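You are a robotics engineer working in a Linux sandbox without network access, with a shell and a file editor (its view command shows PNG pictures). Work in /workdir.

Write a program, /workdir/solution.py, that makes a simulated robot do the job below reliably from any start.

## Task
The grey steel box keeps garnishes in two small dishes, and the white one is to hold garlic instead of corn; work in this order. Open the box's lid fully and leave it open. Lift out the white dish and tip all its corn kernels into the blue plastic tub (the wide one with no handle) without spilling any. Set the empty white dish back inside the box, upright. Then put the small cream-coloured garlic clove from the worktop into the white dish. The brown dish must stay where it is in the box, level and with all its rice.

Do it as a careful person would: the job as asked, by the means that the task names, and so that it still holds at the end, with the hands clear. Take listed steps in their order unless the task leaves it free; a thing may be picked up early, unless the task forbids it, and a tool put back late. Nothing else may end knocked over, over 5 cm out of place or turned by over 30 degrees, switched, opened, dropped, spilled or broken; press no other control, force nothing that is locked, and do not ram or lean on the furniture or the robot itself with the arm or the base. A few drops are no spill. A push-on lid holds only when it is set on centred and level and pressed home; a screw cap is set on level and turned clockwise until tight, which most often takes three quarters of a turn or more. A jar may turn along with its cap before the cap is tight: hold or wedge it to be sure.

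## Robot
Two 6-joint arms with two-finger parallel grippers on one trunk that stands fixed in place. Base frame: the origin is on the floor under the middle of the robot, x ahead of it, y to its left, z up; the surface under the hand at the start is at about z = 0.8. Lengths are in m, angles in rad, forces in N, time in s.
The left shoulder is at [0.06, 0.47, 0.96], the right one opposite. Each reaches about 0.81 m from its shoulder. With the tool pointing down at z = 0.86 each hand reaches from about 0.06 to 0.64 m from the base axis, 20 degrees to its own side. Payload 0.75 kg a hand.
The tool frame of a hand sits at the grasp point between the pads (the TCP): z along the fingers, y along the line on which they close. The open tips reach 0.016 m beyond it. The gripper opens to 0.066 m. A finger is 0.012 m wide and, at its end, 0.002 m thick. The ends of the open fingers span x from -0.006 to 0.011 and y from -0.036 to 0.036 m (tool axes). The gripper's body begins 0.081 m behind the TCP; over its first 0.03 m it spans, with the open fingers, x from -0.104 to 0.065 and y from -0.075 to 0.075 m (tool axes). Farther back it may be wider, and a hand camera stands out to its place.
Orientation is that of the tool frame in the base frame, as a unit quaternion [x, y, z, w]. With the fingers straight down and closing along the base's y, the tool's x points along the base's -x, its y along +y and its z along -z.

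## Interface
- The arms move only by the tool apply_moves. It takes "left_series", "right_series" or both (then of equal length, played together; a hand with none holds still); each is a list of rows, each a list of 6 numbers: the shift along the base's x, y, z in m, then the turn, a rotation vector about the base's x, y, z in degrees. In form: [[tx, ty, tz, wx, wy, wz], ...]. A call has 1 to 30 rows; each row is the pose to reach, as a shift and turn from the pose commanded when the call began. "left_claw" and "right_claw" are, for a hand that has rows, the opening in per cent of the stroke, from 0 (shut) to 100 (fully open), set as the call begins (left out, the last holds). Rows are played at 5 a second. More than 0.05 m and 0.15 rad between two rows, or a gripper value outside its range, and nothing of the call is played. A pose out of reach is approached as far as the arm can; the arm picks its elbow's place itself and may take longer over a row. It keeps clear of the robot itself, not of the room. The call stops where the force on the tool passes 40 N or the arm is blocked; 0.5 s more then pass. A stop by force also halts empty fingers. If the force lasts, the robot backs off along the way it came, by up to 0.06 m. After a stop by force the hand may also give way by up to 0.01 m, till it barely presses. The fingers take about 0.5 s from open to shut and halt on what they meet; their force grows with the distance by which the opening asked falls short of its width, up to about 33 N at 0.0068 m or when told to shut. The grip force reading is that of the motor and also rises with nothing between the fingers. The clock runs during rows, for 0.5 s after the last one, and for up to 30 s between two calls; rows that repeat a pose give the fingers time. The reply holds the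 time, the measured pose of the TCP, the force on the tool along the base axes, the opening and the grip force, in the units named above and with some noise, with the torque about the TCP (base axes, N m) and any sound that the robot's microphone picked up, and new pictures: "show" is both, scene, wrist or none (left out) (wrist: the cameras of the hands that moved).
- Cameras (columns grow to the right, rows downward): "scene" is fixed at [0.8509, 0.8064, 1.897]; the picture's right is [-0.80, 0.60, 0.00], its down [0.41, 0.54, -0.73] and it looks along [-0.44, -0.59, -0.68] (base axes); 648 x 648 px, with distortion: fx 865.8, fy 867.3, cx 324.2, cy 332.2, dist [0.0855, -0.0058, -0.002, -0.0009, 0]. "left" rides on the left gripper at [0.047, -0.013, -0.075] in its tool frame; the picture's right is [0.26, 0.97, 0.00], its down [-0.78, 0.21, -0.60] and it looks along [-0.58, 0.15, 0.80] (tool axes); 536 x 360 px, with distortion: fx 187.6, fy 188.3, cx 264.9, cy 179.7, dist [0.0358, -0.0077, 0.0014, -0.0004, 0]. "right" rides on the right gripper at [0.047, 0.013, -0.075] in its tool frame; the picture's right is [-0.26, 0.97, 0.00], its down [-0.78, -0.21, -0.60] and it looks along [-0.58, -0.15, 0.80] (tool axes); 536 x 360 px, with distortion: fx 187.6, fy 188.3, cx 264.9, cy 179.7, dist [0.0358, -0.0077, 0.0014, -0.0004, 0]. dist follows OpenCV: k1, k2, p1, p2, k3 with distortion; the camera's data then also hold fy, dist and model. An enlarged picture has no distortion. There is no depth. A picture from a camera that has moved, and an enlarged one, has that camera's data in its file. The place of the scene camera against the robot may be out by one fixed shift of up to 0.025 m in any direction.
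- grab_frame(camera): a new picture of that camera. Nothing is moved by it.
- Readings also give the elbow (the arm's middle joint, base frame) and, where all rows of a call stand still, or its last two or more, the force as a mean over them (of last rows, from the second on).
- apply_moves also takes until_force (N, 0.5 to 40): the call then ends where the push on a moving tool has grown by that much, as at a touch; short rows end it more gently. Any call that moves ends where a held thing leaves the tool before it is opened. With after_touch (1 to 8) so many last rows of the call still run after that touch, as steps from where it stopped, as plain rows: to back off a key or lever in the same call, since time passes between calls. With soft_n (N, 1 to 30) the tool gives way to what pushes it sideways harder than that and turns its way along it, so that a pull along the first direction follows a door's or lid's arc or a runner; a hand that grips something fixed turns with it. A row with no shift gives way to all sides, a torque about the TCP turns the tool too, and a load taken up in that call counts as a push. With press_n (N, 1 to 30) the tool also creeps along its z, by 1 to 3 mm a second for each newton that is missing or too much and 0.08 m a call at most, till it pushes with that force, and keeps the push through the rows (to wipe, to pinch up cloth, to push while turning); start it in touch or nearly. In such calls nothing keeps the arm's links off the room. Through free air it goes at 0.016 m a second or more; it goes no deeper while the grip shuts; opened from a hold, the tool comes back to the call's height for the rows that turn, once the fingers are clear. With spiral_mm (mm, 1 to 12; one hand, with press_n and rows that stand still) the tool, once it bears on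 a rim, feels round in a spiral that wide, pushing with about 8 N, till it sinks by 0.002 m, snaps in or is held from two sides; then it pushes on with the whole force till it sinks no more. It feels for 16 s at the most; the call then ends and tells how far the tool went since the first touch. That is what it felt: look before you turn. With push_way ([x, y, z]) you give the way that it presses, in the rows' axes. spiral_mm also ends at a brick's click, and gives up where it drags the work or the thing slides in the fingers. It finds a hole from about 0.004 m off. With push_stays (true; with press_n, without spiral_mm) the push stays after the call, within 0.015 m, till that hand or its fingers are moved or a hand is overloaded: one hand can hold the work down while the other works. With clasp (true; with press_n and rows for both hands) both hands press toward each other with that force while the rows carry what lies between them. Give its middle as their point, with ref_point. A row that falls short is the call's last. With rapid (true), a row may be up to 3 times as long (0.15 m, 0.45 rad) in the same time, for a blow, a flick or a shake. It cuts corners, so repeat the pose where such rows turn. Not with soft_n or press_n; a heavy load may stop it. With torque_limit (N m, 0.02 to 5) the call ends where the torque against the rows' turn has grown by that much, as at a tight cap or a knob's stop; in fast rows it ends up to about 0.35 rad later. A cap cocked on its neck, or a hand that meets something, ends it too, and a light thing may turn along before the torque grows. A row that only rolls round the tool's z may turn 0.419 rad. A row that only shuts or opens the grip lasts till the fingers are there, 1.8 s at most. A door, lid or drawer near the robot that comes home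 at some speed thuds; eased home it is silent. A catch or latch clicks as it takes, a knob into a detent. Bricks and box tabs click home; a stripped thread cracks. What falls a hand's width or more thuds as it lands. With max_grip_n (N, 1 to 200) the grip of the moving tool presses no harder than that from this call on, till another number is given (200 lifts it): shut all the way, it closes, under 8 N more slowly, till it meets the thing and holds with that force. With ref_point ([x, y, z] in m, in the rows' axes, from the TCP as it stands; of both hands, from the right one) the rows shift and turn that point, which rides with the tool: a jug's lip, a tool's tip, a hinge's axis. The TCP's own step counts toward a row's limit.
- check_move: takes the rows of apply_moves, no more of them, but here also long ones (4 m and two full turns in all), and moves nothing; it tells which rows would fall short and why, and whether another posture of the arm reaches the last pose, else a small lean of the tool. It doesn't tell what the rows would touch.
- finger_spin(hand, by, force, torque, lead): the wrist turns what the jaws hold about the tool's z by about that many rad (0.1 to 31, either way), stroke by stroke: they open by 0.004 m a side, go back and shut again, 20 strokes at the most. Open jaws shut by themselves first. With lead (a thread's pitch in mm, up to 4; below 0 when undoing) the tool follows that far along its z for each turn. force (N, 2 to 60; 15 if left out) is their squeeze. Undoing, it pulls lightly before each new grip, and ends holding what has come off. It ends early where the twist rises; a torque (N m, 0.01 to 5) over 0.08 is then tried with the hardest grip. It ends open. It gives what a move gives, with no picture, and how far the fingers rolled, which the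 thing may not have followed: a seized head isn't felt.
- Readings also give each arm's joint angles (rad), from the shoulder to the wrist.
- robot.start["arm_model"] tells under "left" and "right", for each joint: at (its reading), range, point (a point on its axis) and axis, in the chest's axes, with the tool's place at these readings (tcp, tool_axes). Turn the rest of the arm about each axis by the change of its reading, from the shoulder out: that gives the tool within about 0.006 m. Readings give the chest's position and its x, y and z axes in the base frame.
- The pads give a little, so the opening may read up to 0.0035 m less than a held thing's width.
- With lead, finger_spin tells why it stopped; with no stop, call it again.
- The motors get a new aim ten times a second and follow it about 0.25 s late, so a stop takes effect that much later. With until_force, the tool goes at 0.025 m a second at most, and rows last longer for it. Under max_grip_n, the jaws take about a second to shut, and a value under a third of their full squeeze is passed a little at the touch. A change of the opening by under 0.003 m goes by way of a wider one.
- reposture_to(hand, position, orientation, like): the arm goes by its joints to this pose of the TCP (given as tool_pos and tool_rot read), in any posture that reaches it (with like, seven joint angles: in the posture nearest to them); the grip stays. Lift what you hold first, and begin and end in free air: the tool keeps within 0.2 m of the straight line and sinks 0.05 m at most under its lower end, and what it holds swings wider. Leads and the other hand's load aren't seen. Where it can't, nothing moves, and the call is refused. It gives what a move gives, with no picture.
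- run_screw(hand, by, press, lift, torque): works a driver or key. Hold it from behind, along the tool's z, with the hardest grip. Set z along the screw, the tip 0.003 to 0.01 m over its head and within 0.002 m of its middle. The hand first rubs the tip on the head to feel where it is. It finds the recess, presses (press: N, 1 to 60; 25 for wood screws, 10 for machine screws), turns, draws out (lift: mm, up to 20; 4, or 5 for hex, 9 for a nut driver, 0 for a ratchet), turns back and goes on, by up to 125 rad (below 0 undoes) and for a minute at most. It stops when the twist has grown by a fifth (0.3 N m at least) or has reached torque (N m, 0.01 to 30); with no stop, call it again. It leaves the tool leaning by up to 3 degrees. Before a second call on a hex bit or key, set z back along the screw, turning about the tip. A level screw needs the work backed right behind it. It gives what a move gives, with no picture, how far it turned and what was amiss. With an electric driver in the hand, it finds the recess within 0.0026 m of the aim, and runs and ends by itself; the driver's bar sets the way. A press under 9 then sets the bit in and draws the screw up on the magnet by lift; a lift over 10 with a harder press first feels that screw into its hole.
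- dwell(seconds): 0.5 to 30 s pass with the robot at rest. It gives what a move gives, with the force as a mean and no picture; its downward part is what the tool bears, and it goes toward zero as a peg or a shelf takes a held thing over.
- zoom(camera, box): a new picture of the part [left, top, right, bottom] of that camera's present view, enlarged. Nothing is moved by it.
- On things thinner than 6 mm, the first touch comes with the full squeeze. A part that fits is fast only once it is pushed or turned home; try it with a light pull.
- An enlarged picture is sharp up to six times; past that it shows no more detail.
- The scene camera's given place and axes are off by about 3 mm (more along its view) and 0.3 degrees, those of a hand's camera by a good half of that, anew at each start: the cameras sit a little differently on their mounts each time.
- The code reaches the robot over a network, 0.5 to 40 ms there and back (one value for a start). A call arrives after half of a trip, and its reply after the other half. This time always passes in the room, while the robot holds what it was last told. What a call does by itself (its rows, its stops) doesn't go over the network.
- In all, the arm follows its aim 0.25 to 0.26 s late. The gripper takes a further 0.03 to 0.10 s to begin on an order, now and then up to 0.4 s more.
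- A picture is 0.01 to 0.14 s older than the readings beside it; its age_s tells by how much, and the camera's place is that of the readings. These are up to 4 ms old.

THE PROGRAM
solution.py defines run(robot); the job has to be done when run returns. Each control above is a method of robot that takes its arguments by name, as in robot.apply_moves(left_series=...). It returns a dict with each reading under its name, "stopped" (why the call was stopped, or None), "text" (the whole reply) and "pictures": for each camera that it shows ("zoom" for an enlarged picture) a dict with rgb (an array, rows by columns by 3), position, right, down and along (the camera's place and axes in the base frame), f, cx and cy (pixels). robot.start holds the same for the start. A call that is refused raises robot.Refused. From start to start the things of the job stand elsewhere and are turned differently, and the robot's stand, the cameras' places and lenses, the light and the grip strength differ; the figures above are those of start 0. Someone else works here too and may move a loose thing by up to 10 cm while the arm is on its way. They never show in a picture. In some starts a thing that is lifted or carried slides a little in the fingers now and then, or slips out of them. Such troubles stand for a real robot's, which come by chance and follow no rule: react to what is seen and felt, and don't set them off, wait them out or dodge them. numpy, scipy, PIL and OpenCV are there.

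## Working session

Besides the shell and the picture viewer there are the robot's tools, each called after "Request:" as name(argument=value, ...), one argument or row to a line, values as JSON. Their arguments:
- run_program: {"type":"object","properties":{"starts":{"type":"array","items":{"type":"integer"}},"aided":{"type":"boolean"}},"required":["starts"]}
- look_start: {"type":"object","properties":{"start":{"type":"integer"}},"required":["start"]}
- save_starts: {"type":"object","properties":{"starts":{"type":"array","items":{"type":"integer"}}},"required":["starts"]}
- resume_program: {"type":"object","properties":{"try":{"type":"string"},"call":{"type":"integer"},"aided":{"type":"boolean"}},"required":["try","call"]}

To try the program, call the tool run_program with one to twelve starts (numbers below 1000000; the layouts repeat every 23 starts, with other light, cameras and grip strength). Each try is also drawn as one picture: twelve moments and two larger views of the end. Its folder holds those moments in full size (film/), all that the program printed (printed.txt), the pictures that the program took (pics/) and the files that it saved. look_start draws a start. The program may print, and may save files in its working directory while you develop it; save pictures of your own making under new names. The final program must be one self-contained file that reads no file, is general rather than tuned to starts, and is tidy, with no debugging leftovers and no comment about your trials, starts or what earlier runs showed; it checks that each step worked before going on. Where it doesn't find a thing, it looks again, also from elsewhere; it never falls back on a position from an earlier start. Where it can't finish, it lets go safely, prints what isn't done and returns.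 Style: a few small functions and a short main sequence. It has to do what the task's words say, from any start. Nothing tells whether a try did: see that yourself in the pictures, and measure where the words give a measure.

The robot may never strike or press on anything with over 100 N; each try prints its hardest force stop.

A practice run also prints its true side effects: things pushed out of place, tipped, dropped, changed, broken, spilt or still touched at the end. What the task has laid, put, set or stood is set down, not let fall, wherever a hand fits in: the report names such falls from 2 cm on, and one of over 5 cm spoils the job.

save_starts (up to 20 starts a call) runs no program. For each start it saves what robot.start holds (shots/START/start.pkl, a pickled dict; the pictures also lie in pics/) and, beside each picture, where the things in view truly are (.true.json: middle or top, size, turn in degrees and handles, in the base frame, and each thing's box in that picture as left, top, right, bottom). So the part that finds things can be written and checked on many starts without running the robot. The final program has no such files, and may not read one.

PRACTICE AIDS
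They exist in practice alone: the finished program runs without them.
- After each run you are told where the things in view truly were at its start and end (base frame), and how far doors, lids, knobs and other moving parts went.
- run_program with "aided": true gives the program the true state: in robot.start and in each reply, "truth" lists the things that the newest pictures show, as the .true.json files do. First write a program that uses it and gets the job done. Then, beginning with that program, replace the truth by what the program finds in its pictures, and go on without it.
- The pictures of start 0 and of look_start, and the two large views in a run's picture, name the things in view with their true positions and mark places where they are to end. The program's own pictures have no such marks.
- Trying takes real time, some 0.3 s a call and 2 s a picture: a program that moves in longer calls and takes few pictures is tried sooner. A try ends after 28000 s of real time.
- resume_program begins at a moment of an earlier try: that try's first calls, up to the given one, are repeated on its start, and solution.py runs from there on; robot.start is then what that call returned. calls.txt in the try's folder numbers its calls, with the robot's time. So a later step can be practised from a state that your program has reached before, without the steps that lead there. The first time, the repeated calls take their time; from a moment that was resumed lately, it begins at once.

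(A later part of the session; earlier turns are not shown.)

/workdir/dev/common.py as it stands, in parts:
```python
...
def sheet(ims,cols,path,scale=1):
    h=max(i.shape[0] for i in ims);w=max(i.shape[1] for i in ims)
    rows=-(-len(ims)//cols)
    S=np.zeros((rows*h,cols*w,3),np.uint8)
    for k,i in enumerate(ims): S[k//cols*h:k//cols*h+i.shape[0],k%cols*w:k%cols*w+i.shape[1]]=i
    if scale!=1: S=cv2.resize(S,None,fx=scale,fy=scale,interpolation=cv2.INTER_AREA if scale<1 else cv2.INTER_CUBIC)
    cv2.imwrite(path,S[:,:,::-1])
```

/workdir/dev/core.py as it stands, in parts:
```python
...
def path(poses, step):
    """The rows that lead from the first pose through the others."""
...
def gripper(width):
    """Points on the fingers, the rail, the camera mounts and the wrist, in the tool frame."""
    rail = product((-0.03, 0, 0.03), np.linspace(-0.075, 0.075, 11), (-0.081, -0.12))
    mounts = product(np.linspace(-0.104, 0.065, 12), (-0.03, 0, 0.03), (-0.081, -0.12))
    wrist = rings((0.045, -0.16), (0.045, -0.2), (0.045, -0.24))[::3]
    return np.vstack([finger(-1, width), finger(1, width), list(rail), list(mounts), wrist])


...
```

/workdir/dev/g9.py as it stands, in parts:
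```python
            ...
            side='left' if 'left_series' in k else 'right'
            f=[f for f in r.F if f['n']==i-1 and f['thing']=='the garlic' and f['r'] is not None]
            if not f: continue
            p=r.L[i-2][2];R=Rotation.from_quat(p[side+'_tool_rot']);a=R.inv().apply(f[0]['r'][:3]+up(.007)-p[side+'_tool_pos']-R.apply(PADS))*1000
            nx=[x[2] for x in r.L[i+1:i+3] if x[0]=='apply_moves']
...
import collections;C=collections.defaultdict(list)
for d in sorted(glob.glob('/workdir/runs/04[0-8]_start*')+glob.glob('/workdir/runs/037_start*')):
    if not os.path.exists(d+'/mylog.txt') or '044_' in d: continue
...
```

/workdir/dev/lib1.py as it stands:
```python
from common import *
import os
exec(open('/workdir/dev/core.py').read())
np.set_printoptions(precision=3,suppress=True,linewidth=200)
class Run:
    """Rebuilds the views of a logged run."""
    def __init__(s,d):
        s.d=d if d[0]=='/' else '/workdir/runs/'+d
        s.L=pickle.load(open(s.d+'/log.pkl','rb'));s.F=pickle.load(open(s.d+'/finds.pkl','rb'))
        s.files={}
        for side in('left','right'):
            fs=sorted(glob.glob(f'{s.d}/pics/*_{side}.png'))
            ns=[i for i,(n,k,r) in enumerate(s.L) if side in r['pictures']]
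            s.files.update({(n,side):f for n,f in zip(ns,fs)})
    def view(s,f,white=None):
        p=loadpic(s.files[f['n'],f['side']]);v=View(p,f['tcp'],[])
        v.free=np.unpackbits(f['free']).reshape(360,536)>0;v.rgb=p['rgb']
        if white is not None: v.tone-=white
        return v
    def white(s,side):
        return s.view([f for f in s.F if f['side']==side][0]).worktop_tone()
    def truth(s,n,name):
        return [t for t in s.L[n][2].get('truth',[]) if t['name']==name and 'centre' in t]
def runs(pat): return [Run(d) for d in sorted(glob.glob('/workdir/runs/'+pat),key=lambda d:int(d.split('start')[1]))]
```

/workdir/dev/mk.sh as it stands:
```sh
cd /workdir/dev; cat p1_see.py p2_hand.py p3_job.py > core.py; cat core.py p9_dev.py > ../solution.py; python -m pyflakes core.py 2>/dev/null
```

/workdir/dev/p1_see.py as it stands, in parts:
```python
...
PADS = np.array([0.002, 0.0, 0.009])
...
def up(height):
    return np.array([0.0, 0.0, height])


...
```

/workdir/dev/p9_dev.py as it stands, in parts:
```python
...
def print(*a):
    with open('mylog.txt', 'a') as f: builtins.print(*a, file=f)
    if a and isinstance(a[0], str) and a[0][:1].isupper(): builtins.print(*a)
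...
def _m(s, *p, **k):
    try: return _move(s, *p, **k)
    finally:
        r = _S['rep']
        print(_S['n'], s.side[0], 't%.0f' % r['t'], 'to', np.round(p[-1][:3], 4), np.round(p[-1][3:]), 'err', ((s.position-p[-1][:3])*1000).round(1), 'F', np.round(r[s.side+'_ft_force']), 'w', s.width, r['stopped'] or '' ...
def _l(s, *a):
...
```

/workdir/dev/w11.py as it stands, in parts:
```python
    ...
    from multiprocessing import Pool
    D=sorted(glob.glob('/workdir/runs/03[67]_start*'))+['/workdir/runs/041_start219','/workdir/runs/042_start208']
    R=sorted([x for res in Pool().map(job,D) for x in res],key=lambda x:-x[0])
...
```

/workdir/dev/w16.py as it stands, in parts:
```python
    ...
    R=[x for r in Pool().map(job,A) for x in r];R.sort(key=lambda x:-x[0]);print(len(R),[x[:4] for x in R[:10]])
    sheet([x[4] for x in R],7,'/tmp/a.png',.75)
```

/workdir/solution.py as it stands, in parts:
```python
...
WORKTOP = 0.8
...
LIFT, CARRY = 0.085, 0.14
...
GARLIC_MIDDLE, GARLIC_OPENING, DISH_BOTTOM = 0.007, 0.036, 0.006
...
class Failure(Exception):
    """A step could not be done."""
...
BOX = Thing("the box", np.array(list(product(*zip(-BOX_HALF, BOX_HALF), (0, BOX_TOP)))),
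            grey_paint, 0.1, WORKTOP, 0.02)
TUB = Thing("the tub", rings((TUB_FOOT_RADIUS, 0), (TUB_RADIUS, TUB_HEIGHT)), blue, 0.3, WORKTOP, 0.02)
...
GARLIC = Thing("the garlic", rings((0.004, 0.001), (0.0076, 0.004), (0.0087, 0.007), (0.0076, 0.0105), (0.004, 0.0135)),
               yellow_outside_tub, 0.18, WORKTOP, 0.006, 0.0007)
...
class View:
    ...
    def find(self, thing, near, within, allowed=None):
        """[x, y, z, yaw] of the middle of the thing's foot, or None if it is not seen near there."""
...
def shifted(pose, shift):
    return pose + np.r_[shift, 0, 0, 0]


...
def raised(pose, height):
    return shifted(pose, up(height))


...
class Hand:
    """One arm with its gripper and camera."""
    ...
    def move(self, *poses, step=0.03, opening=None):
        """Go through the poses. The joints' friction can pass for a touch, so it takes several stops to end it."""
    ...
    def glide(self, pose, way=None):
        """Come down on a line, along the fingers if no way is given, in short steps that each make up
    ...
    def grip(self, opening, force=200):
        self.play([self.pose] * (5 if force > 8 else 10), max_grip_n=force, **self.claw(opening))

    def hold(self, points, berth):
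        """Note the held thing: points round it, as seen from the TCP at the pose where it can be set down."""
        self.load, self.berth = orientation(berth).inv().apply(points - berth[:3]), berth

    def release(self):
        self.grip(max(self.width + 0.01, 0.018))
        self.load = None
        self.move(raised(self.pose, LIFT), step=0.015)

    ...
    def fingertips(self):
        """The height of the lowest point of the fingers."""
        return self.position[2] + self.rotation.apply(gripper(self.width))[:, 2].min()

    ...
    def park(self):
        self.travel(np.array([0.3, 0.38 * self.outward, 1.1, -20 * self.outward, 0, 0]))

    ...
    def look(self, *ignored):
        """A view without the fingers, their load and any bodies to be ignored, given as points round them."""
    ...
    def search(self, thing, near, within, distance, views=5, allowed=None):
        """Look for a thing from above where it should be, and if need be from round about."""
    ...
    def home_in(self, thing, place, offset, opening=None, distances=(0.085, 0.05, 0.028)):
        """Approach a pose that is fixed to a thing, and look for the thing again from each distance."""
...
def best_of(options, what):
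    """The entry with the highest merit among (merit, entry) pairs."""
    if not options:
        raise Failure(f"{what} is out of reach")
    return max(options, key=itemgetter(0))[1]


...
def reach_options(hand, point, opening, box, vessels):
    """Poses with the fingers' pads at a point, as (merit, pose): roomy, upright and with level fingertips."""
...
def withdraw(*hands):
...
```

```bash
cd /workdir/dev && cat > g10.py <<'EOF'
from lib1 import *
import collections,sys
C=collections.defaultdict(list)
pats=sys.argv[1:] or ['04[0-8]_start*','03[67]_start*']
for d in sorted(sum([glob.glob('/workdir/runs/'+p) for p in pats],[])):
    if not os.path.exists(d+'/finds.pkl') or '044_' in d: continue
    r=Run(d)
    for f in r.F:
        if f['thing']!='the garlic' or f['r'] is None or f['tcp'][2]>.829: continue
        i=f['n'];side=f['side'];p=r.L[i-1][2];R=Rotation.from_quat(p[side+'_tool_rot']);pos=np.array(p[side+'_tool_pos'])
        tips=pos[2]+R.apply(gripper(.036))[:,2].min();a=R.inv().apply(f['r'][:3]+up(.007)-pos-R.apply(PADS))*1000
        lean=round(np.degrees(np.arccos(-R.apply([0,0,1])[2]))/10)*10
        low=r.L[i-2][2];Rl=Rotation.from_quat(low[side+'_tool_rot']);tl=low[side+'_tool_pos'][2]+Rl.apply(gripper(.036))[:,2].min()
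        dF=np.subtract(low[side+'_ft_force'],r.L[i-5][2].get(side+'_ft_force',[np.nan]*3))
        C[lean].append((d[-3:]+side[0],(tips-.8)*1000,(tips-f['r'][2])*1000,(tips-tl)*1000,*a,dF[2]))
for k,v in sorted(C.items()):
    A=np.array([x[1:] for x in v]);print('lean',k,len(v),'tips, tips-foot, eased up, astray xyz, dFz: median',np.nanmedian(A,axis=0).round(1),'sd',np.nanstd(A,axis=0).round(1))
for k in(20,30,40):
    for x in C[k][:22 if k<40 else 30:1 if k<40 else 3]:
        if k>20 or max(abs(x[4])/4,abs(x[5])/7,abs(x[6])/3.3)>1: print(k,x[0],np.round(x[1:],1))
EOF
python g10.py
```

```text
lean 0 16 tips, tips-foot, eased up, astray xyz, dFz: median [ 0.3  0.4  0.1  0.8 -0.2  0.8 12.8] sd [1.1 0.2 0.2 1.1 1.8 0.3 3.5]
lean 10 5 tips, tips-foot, eased up, astray xyz, dFz: median [-0.7  0.5  0.  -1.1 -1.5  2.1 10.1] sd [1.5 0.3 1.  1.9 0.9 0.3 2.7]
lean 20 22 tips, tips-foot, eased up, astray xyz, dFz: median [ 0.   0.5  0.2  2.4 -0.1  2.   8.6] sd [1.5 0.6 0.8 2.6 1.3 1.1 3.8]
lean 30 17 tips, tips-foot, eased up, astray xyz, dFz: median [3.8 0.2 1.1 5.3 2.9 0.4 7.3] sd [2.1 0.5 0.9 2.6 1.7 1.2 1.8]
lean 40 26 tips, tips-foot, eased up, astray xyz, dFz: median [ 4.9  2.6  1.   5.8 -1.3  1.7  5.3] sd [0.8 0.3 0.8 4.  2.2 3.2 1.9]
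20 144r [-2.9  0.9 -0.2 -2.6  0.2  4.   7. ]
20 146r [2.6 0.8 1.9 7.6 2.5 0.4 8.6]
20 146r [1.9 0.8 1.  5.  2.3 1.2 6.2]
20 147r [-1.8  0.6  0.  -3.9 -2.   4.2  8.3]
20 221r [ 0.9  0.1  2.1  5.2 -1.6 -0.   7.5]
20 221r [ 0.6 -0.1  1.8  5.5 -1.3 -0.3  6.2]
20 221r [-0.  -0.   1.   4.6 -1.9  0.1  9.2]
30 125r [ 4.4  0.3  1.6  7.6  4.  -1.   7.4]
30 125r [4.1 0.2 1.4 3.4 4.3 1.5 7.8]
30 140r [-2.2  1.1  2.5  3.3  0.3  2.1  3.7]
30 142r [ 0.1  0.7  1.1  2.6 -1.   1.7  5.3]
30 145r [ 7.8  2.1  2.9 13.1  2.5 -2.2 11.1]
30 145r [ 6.1  0.6  1.   6.2  2.  -0.1  3.7]
30 145r [ 5.  -0.   0.1  1.8  1.3  1.7  9.1]
30 148r [2.9 0.2 0.2 5.3 0.9 0.2 6.7]
30 148r [3.  0.2 0.2 2.9 2.9 1.5 6.9]
30 217r [ 2.9 -0.2  0.   5.9  2.5 -0.5  7.2]
30 217r [ 3.8  0.1  1.1  6.2  4.7 -0.2  7.8]
30 217r [4.  0.4 1.5 4.3 4.4 1.1 6.6]
30 217r [ 4.   0.3  1.6  6.6  4.3 -0.2  7.4]
30 217r [ 3.1  0.1  0.3  6.   4.4 -0.4  9. ]
30 217r [3.6 0.1 1.  4.7 3.7 0.4 7.9]
30 217r [4.6 0.4 2.  5.3 5.1 0.5 7.3]
30 217r [2.8 0.  0.1 1.8 1.  1.9 4.7]
40 256r [ 5.1  2.7  1.1  9.4 -3.  -1.4  nan]
40 256r [4.5 2.5 0.5 3.  1.2 3.6 6.5]
40 256r [ 6.5  3.   2.4  2.7 -4.3  4.6  5.2]
40 256r [ 6.4  3.   2.8  6.8 -1.4  1.1  5.7]
40 256r [ 4.2  2.8  0.7  9.  -2.7 -1.1  9.6]
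40 256r [4.4 2.2 0.6 0.2 0.2 5.7 6.1]
40 256r [ 4.1  1.9  0.3 -2.4  3.2  7.8  6.2]
40 256r [5.5 2.7 1.8 5.  1.8 2.3 3. ]
40 256r [ 4.2  2.7  0.4  9.7 -3.3 -1.7  7.7]
```

```bash
cd /workdir/dev && cat > p8_lean.py <<'EOF'

# practice: leaning garlic picks with different depths of the last glide
def _run(robot):
    left, right = Hand(robot, 'left'), Hand(robot, 'right'); withdraw(left, right)
    box = left.search(BOX, left.search(BOX, [0.43, -0.1], 0.16, 0.24), 0.04, 0.2)
    tub = left.search(TUB, [0.4, 0.22], 0.2, 0.22)
    for hand, lean, depth in [(right, 40, .01), (right, 40, .019), (right, 30, .01), (right, 30, .019), (right, 40, .015), (right, 40, .01), (right, 40, .019), (right, 40, .015)]:
        try:
            g = left.search(GARLIC, [0.34, 0.05], (0.13, 0.33), 0.25); left.park()
            g = hand.search(GARLIC, g, 0.03, 0.15)
            opts = [o for o in reach_options(hand, g[:3] + up(GARLIC_MIDDLE), GARLIC_OPENING, box, [(TUB, tub)]) if o[1][4] == lean]
            pick = shifted(best_of(opts, 'it'), -g[:3]); thing = GARLIC; out = []
            for _ in range(2):
                g = hand.home_in(thing, g, pick, GARLIC_OPENING)
                hand.glide(raised(shifted(pick, g[:3]), -depth), way=up(-1))
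                tips = hand.fingertips(); thing = GARLIC._replace(foot=np.clip(tips, WORKTOP - 0.006, WORKTOP + 0.006))
                g = hand.look().find(thing, g, 0.018)
                if g is None: raise Failure('gone')
                astray = g[:3] + up(GARLIC_MIDDLE) - hand.position - hand.rotation.apply(PADS); a = hand.rotation.inv().apply(astray)
                out.append(np.round(np.r_[tips - .8, tips - g[2], a] * 1000, 1).tolist())
                if np.all(np.abs(a) < (0.0065, 0.007, 0.0033)): break
                pick = shifted(pick, np.clip(astray / 2, -0.003, 0.003) * [1, 1, 0]); hand.move(raised(hand.pose, LIFT))
            else:
                print('R', lean, depth, out, 'no grip'); withdraw(hand); continue
            hand.grip(0, force=7); w = hand.width; hand.hold(GARLIC.shape + g[:3], np.r_[hand.position, pick[3:]])
            hand.move(raised(hand.pose, .04), step=.015)
            print('R', lean, depth, out, w, hand.width)
            hand.glide(raised(hand.berth, 0.001), way=up(-1)); hand.release(); hand.park()
        except Failure as f:
            print('R', lean, depth, f); withdraw(left, right)
EOF
sh mk.sh; cat p8_lean.py >> ../solution.py
```

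```text
(no output)
```

Request:
run_program(
  starts=[256,258,245,244],
  aided=true,
)

```text
start 256: the program ran to its end; ended at 477 s after 383 calls; force stops 0; side effects: none; picture: runs/049_start256/film.png
truly, at the start (base frame, m): cash box lid middle [0.429, -0.12, 0.873], turned to -0.0 degrees (shut 0.0, open 100.0); plastic tub middle [0.401, 0.122, 0.845], turned 169.0 degrees; garlic clove middle [0.301, -0.049, 0.807], turned 120.0 degrees; cash box hook middle [0.331, -0.131, 0.834], turned to 80.0 degrees (shut 0.0, open 80.0); cash box middle [0.43, -0.12, 0.832], turned -90.0 degrees; press lever middle [0.65, -0.1, 0.997], turned to 115.0 degrees (shut -14.0, open 115.0); kitchen scale tare button middle [0.544, 0.365, 0.819], slid to -0.0 (shut 0.0, open 0.002)
truly, at the end (base frame, m): cash box lid middle [0.431, -0.116, 0.873], turned to -0.0 degrees (shut 0.0, open 100.0); plastic tub middle [0.401, 0.122, 0.845], turned 169.0 degrees; garlic clove middle [0.287, 0.043, 0.807], turned 135.0 degrees; cash box hook middle [0.332, -0.124, 0.834], turned to 80.0 degrees (shut 0.0, open 80.0); plastic cup middle [0.57, -0.45, 0.854], turned -90.0 degrees; kitchen scale tare button middle [0.544, 0.365, 0.819], slid to -0.0 (shut 0.0, open 0.002); cash box middle [0.431, -0.116, 0.832], turned -91.0 degrees; press plate middle [0.647, 0.215, 0.933], turned to 105.0 degrees (shut 0.0, open 105.0); enamel mug middle [0.57, -0.59, 0.84], turned -70.0 degrees; kitchen scale middle [0.63, 0.42, 0.809], turned -90.0 degrees
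truly, parts that move: cash box lid turns from 0 (shut) to 100 (open) degrees: -0 at the start, -0 to -0 on the way, -0 at the end; cash box hook turns from 0 (shut) to 80 (open) degrees: 80 at the start, 80 to 80 on the way, 80 at the end; press lever turns from -14 (shut) to 115 (open) degrees: 115 at the start, 115 to 115 on the way, 115 at the end; kitchen scale tare button slides from 0 (shut) to 2 (open) mm: -0 at the start, -0 to -0 on the way, -0 at the end; press plate turns from 0 (shut) to 105 (open) degrees: 105 at the start, 105 to 105 on the way, 105 at the end
R 40 0.01 [[2.5, 1.1, 9.4, -3.1, 0.5], [2.7, 1.1, 5.4, -1.7, 3.9]] no grip
R 40 0.019 [[3.5, 1.1, 12.4, -5.6, -2.6], [2.7, 1.1, 1.6, -3.1, 6.7]] no grip
R 30 0.01 [[4.6, 0.9, 7.7, -1.7, -1.1], [3.9, 0.7, 0.1, -2.7, 3.2]] 0.0175 0.0175
R 30 0.019 the garlic is no longer where it was
R 40 0.015 the garlic is no longer where it was
R 40 0.01 [[4.4, 1.6, 11.7, 6.2, -1.9], [5.3, 1.8, 6.6, 3.7, 2.9]] no grip
R 40 0.019 the garlic is no longer where it was
R 40 0.015 what the right hand held slipped out

start 258: the program ran to its end; ended at 518 s after 432 calls; force stops 0; side effects: none; picture: runs/049_start258/film.png
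truly, at the start (base frame, m): cash box lid middle [0.429, -0.12, 0.873], turned to -0.0 degrees (shut 0.0, open 100.0); plastic tub middle [0.36, 0.222, 0.845], turned -63.0 degrees; garlic clove middle [0.371, 0.034, 0.807], turned 38.0 degrees; cash box hook middle [0.331, -0.131, 0.834], turned to 80.0 degrees (shut 0.0, open 80.0); cash box middle [0.43, -0.12, 0.832], turned -90.0 degrees; press lever middle [0.65, -0.1, 0.997], turned to 115.0 degrees (shut -14.0, open 115.0); press plate middle [0.647, 0.215, 0.933], turned to 105.0 degrees (shut 0.0, open 105.0)
truly, at the end (base frame, m): cash box lid middle [0.453, -0.133, 0.873], turned to -0.0 degrees (shut 0.0, open 100.0); plastic tub middle [0.36, 0.222, 0.845], turned -63.0 degrees; garlic clove middle [0.371, 0.047, 0.807], turned 24.0 degrees; cash box hook middle [0.354, -0.134, 0.834], turned to 80.0 degrees (shut 0.0, open 80.0); plastic cup middle [0.57, -0.45, 0.854], turned -90.0 degrees; kitchen scale tare button middle [0.544, 0.365, 0.819], slid to -0.0 (shut 0.0, open 0.002); cash box middle [0.453, -0.133, 0.832], turned -96.0 degrees; press plate middle [0.647, 0.215, 0.933], turned to 105.0 degrees (shut 0.0, open 105.0); enamel mug middle [0.57, -0.59, 0.84], turned -70.0 degrees; kitchen scale middle [0.63, 0.42, 0.809], turned -90.0 degrees
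truly, parts that move: cash box lid turns from 0 (shut) to 100 (open) degrees: -0 at the start, -0 to -0 on the way, -0 at the end; cash box hook turns from 0 (shut) to 80 (open) degrees: 80 at the start, 80 to 80 on the way, 80 at the end; press lever turns from -14 (shut) to 115 (open) degrees: 115 at the start, 115 to 115 on the way, 115 at the end; press plate turns from 0 (shut) to 105 (open) degrees: 105 at the start, 105 to 105 on the way, 105 at the end; kitchen scale tare button slides from 0 (shut) to 2 (open) mm: -0 at the start, -0 to -0 on the way, -0 at the end
R 40 0.01 [[0.8, 0.9, 6.7, -0.5, 2.9], [0.9, 1.0, 4.8, -2.1, 5.2]] no grip
R 40 0.019 [[2.1, 0.9, 8.3, -3.4, 2.5], [1.8, 0.9, 3.7, 1.2, 5.1]] no grip
R 30 0.01 [[14.3, 8.9, 14.3, -3.1, 4.6], [1.3, 0.3, -3.6, 2.1, 5.0]] no grip
R 30 0.019 [[1.4, 0.4, 4.2, -2.6, 0.6]] 0.0153 0.0153
R 40 0.015 [[3.6, 1.2, 11.6, -2.6, 0.1], [1.2, 1.2, 1.6, -1.3, 7.8]] no grip
R 40 0.01 [[3.2, 1.4, 12.1, -3.3, 0.2], [2.5, 1.2, 5.3, 1.4, 4.3]] no grip
R 40 0.019 [[1.5, 1.2, 11.0, -4.0, 0.8], [1.3, 1.2, 5.8, -1.4, 4.5]] no grip
R 40 0.015 [[1.7, 0.6, 11.1, -4.8, -5.6], [2.8, 1.6, 6.2, -0.5, -0.2]] 0.0142 0.014

start 245: the program ran to its end; ended at 331 s after 189 calls; force stops 0; side effects: none; picture: runs/049_start245/film.png
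truly, at the start (base frame, m): cash box lid middle [0.429, -0.17, 0.873], turned to -0.0 degrees (shut 0.0, open 100.0); plastic tub middle [0.32, 0.188, 0.845], turned -143.0 degrees; garlic clove middle [0.325, -0.006, 0.807], turned 134.0 degrees; cash box hook middle [0.331, -0.181, 0.834], turned to 80.0 degrees (shut 0.0, open 80.0); cash box middle [0.43, -0.17, 0.832], turned -90.0 degrees; press lever middle [0.65, -0.15, 0.997], turned to 115.0 degrees (shut -14.0, open 115.0); press plate middle [0.647, 0.165, 0.933], turned to 105.0 degrees (shut 0.0, open 105.0)
truly, at the end (base frame, m): cash box lid middle [0.429, -0.17, 0.873], turned to -0.0 degrees (shut 0.0, open 100.0); plastic tub middle [0.32, 0.188, 0.845], turned -143.0 degrees; garlic clove middle [0.314, -0.005, 0.808], turned 167.0 degrees; cash box hook middle [0.331, -0.181, 0.834], turned to 80.0 degrees (shut 0.0, open 80.0); cash box middle [0.43, -0.17, 0.832], turned -90.0 degrees; plastic cup middle [0.57, -0.5, 0.854], turned -90.0 degrees; press lever middle [0.65, -0.15, 0.997], turned to 115.0 degrees (shut -14.0, open 115.0); kitchen scale middle [0.63, 0.37, 0.809], turned -90.0 degrees; press plate middle [0.647, 0.165, 0.933], turned to 105.0 degrees (shut 0.0, open 105.0); enamel mug middle [0.57, -0.64, 0.84], turned -70.0 degrees
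truly, parts that move: cash box lid turns from 0 (shut) to 100 (open) degrees: -0 at the start, -0 to -0 on the way, -0 at the end; cash box hook turns from 0 (shut) to 80 (open) degrees: 80 at the start, 80 to 80 on the way, 80 at the end; press lever turns from -14 (shut) to 115 (open) degrees: 115 at the start, 115 to 115 on the way, 115 at the end; press plate turns from 0 (shut) to 105 (open) degrees: 105 at the start, 105 to 105 on the way, 105 at the end; kitchen scale tare button slides from 0 (shut) to 2 (open) mm: -0 at the start, -0 to -0 on the way, -0 at the end
R 40 0.01 the garlic is no longer where it was
R 40 0.019 [[-1.6, 1.7, 8.6, -5.3, -2.1], [-1.9, 2.2, 6.3, -2.5, 0.5]] 0.0178 0.0173
R 30 0.01 [[-1.3, 0.5, 3.4, -5.0, 1.1]] 0.0164 0.0174
R 30 0.019 [[-1.2, 0.2, 4.3, -5.6, 0.2]] 0.0147 0.0142
R 40 0.015 the garlic is no longer where it was
R 40 0.01 the garlic is no longer where it was
R 40 0.019 the garlic is no longer where it was
R 40 0.015 the garlic is no longer where it was

start 244: the program ran to its end; ended at 517 s after 412 calls; force stops 0; side effects: none; picture: runs/049_start244/film.png
truly, at the start (base frame, m): cash box lid middle [0.479, -0.12, 0.873], turned to -0.0 degrees (shut 0.0, open 100.0); plastic tub middle [0.414, 0.251, 0.845], turned 60.0 degrees; garlic clove middle [0.34, 0.011, 0.807], turned 62.0 degrees; cash box hook middle [0.381, -0.131, 0.834], turned to 80.0 degrees (shut 0.0, open 80.0); cash box middle [0.48, -0.12, 0.832], turned -90.0 degrees
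truly, at the end (base frame, m): cash box lid middle [0.482, -0.119, 0.873], turned to -0.0 degrees (shut 0.0, open 100.0); plastic tub middle [0.414, 0.251, 0.845], turned 60.0 degrees; garlic clove middle [0.411, 0.093, 0.806], turned 37.0 degrees; cash box hook middle [0.383, -0.127, 0.834], turned to 80.0 degrees (shut 0.0, open 80.0); plastic cup middle [0.62, -0.45, 0.854], turned -90.0 degrees; kitchen scale tare button middle [0.594, 0.365, 0.819], slid to -0.0 (shut 0.0, open 0.002); cash box middle [0.483, -0.119, 0.832], turned -91.0 degrees
truly, parts that move: cash box lid turns from 0 (shut) to 100 (open) degrees: -0 at the start, -0 to -0 on the way, -0 at the end; cash box hook turns from 0 (shut) to 80 (open) degrees: 80 at the start, 80 to 80 on the way, 80 at the end; kitchen scale tare button slides from 0 (shut) to 2 (open) mm: -0 at the start, -0 to -0 on the way, -0 at the end; press lever turns from -14 (shut) to 115 (open) degrees: 115 at the start, 115 to 115 on the way, 115 at the end; press plate turns from 0 (shut) to 105 (open) degrees: 105 at the start, 105 to 105 on the way, 105 at the end
R 40 0.01 [[2.3, 1.5, 9.1, -1.8, -2.6], [0.7, 1.1, 1.1, -1.7, 3.6]] no grip
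R 40 0.019 [[0.5, 1.1, 8.4, -4.2, -2.5], [0.6, 1.0, 5.6, -1.9, -0.3]] 0.0159 0.0158
R 30 0.01 [[0.0, 1.1, 7.8, -0.8, -0.4], [-0.8, 1.1, 3.2, -1.3, 2.1]] 0.0139 0.0136
R 30 0.019 [[-1.1, 1.1, 8.0, -1.5, -0.7], [-0.8, 1.2, 5.8, -0.1, 0.8]] 0.0125 0.0125
R 40 0.015 the garlic is no longer where it was
R 40 0.01 [[1.3, 1.5, 5.3, 0.9, 0.6]] 0.0125 0.0125
R 40 0.019 [[-0.6, 1.4, 8.6, -3.5, -2.3], [-0.2, 1.7, 3.6, -0.2, 2.2]] 0.0125 0.0124
R 40 0.015 [[11.2, 7.1, 15.2, -0.5, -0.3], [-0.6, 0.7, -4.0, 1.5, 7.7]] no grip
```

```bash
cd /workdir/dev && cp core.py ../solution.py; for s in 245 256 244; do echo == $s; grep -E "see .* r the garlic|^R " ../runs/049_start$s/mylog.txt | grep -B3 "no longer" | cut -c1-130 | head -14; done; python - <<'EOF'
from lib1 import *
ims=[]
for s in (245,256,244):
    r=Run('049_start%d'%s)
    for f in r.F:
        if f['thing']=='the garlic' and f['r'] is None:
            v=r.view(f,f['white']);k=v.find(GARLIC,f['near'],.042)
            print(s,f['n'],f['tcp'],f['near'][:2],None if k is None else ((k[:2]-f['near'][:2])*1000).round())
            a=cv2.imread(r.d+'/v%03d.jpg'%f['n'])[:210,110:410,::-1].copy();cv2.putText(a,f"{s} {f['n']}",(4,16),0,.5,(0,255,0),1);ims.append(a)
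sheet(ims,5,'/tmp/a.png')
EOF
```

```text
== 245
  see 13 r the garlic [ 0.3123  0.0083  0.7999 -1.9237] vs truth [-12.7  14.3  -0.1] [0.0, 0.35, 0.04]
  see 15 r the garlic None vs truth None None
R 40 0.01 the garlic is no longer where it was
--
R 30 0.019 [[-1.2, 0.2, 4.3, -5.6, 0.2]] 0.0147 0.0142
  see 155 r the garlic [0.3034 0.0138 0.7999 1.4699] vs truth [-10.6  18.8   3.9] [0.0, 0.3, 0.02]
  see 157 r the garlic None vs truth None None
R 40 0.015 the garlic is no longer where it was
  see 165 r the garlic [0.3047 0.0153 0.7999 3.5341] vs truth [-9.3 20.3  3.9] [0.0, 0.29, 0.02]
  see 167 r the garlic None vs truth None None
R 40 0.01 the garlic is no longer where it was
  see 175 r the garlic [0.3038 0.0156 0.7998 0.9631] vs truth [-10.2  20.6   3.8] [0.0, 0.29, 0.02]
  see 177 r the garlic None vs truth None None
R 40 0.019 the garlic is no longer where it was
== 256
  see 192 r the garlic [ 0.2881 -0.0566  0.7999  0.4825] vs truth [-11.9  -9.6   2.9] [0.0, 0.39, 0.03]
  see 194 r the garlic [ 0.2991 -0.0584  0.7999  0.5281] vs truth [ -0.9 -11.4   2.9] [0.0, 0.37, 0.06]
  see 202 r the garlic None vs truth None None
R 30 0.019 the garlic is no longer where it was
--
  see 225 r the garlic [0.2839 0.0371 0.7996 5.5286] vs truth [-6.1  0.1  2.6] [0.0, 0.36, 0.02]
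  see 233 r the garlic [0.2878 0.0277 0.8037 6.5281] vs truth [-2.2 -9.3  6.7] [0.0, 0.31, 0.01]
  see 236 r the garlic None vs truth None [0.0, 0.34, 0.01]
R 40 0.015 the garlic is no longer where it was
--
  see 315 r the garlic [0.2864 0.0347 0.7997 4.2158] vs truth [-3.6 -2.3  2.7] [0.0, 0.33, 0.03]
  see 321 r the garlic [0.2877 0.0276 0.804  4.7324] vs truth [-2.3 -9.4  7. ] [0.0, 0.3, 0.01]
  see 324 r the garlic None vs truth None [0.0, 0.35, 0.01]
R 40 0.019 the garlic is no longer where it was
== 244
  see 250 r the garlic [0.3512 0.0166 0.7999 2.1285] vs truth [ 5.2 -1.4  2.9] [0.0, 0.34, 0.03]
  see 252 r the garlic [0.3496 0.0151 0.7998 1.6852] vs truth [ 3.6 -2.9  2.8] [0.0, 0.34, 0.04]
  see 260 r the garlic None vs truth None None
R 40 0.015 the garlic is no longer where it was
245 15 [ 0.263 -0.025  0.887] [0.312 0.008] [  0. -19.]
245 157 [ 0.254 -0.021  0.886] [0.303 0.014] [ -0. -22.]
245 167 [ 0.256 -0.018  0.886] [0.305 0.015] [ -4. -24.]
245 177 [ 0.254 -0.02   0.886] [0.304 0.016] [ -4. -26.]
245 187 [ 0.255 -0.019  0.885] [0.304 0.015] [ -6. -25.]
256 188 [ 0.3   -0.027  0.964] [ 0.302 -0.022] [ -8. -38.]
256 190 [ 0.243 -0.024  0.949] [ 0.302 -0.022] [ -4. -41.]
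256 202 [ 0.28  -0.078  0.859] [ 0.299 -0.058] None
256 236 [ 0.291 -0.036  0.892] [0.288 0.028] [-5. 16.]
256 324 [ 0.29  -0.036  0.891] [0.288 0.028] [-4. 13.]
244 260 [ 0.323 -0.01   0.853] [0.35  0.015] None
```

View /tmp/a.png

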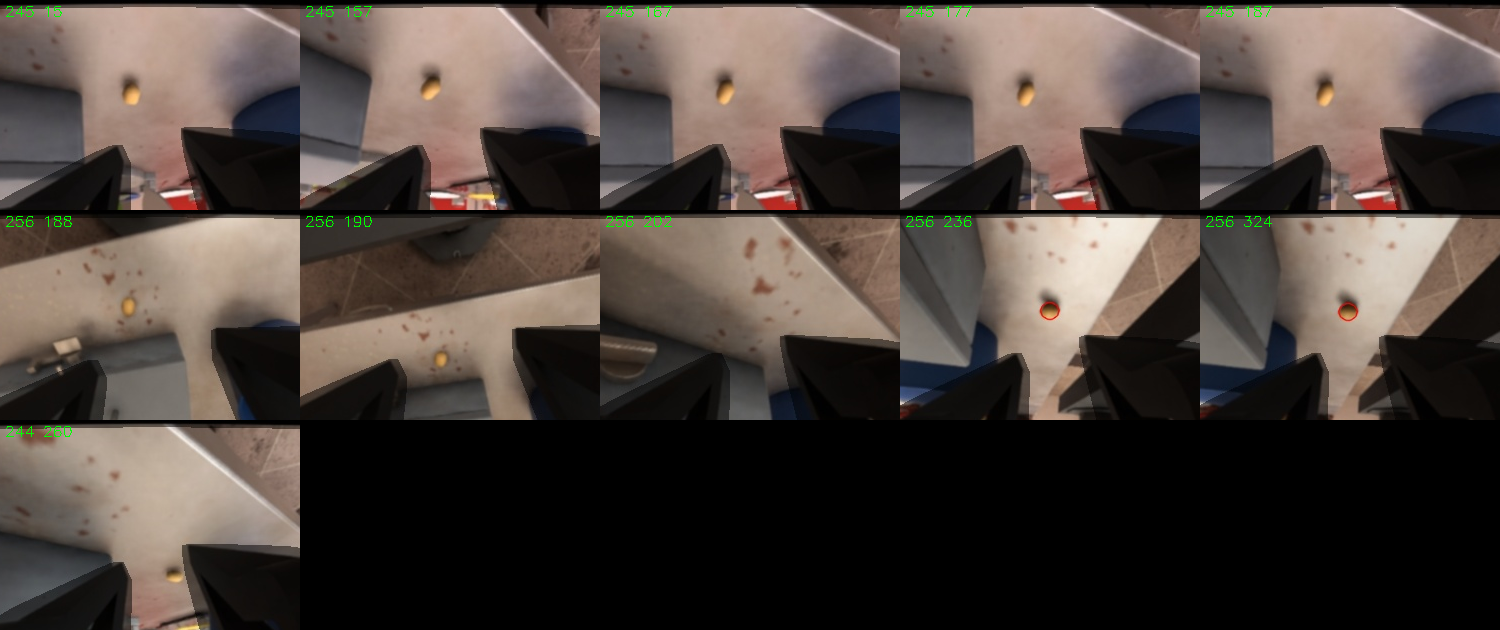

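```bash
cd /workdir; ls; ls dev | head -100; wc -l solution.py; cmp solution.py dev/core.py && echo same; cat dev/mk.sh
```

```text
__pycache__
dev
pics
runs
shots
solution.py
start0
tab.py
c2.py
c3.py
c4.py
c5.py
col.py
common.py
core.py
core_015.py
core_016.py
core_029.py
core_035.py
core_037.py
core_038.py
core_043.py
core_045.py
core_047.py
e1.py
e2.py
e3.py
e38.py
ed.py
ed1.py
ed2.py
errs.pkl
final_038.py
fit0.py
g1.py
g10.py
g2.py
g3.py
g4.py
g9.py
gather_try
h1.py
j1.py
j2.py
k2.py
k3.py
k4.py
k5.py
k6.py
k7.py
k8.py
k9.py
kin.py
lg.sh
lib0.py
lib1.py
masks.pkl
mk.sh
p1_see.py
p2_hand.py
p3_job.py
p8_lean.py
p8_practice.py
p8_spill.py
p9_dev.py
res.sh
show.py
slip.py
sum.py
t1.py
t10.py
t11.py
t12.py
t13.py
t2.py
t3.py
t4.py
t5.py
t6.py
t7.py
t8.py
t9.py
tr.py
v1.py
w1.py
w10.py
w11.py
w12.py
w13.py
w14.py
w15.py
w16.py
w2.py
w3.py
w4.py
w5.py
w6.py
w7.py
w8.py
w9.py
846 solution.py
same
cd /workdir/dev; cat p1_see.py p2_hand.py p3_job.py > core.py; cat core.py p9_dev.py > ../solution.py; python -m pyflakes core.py 2>/dev/null
```

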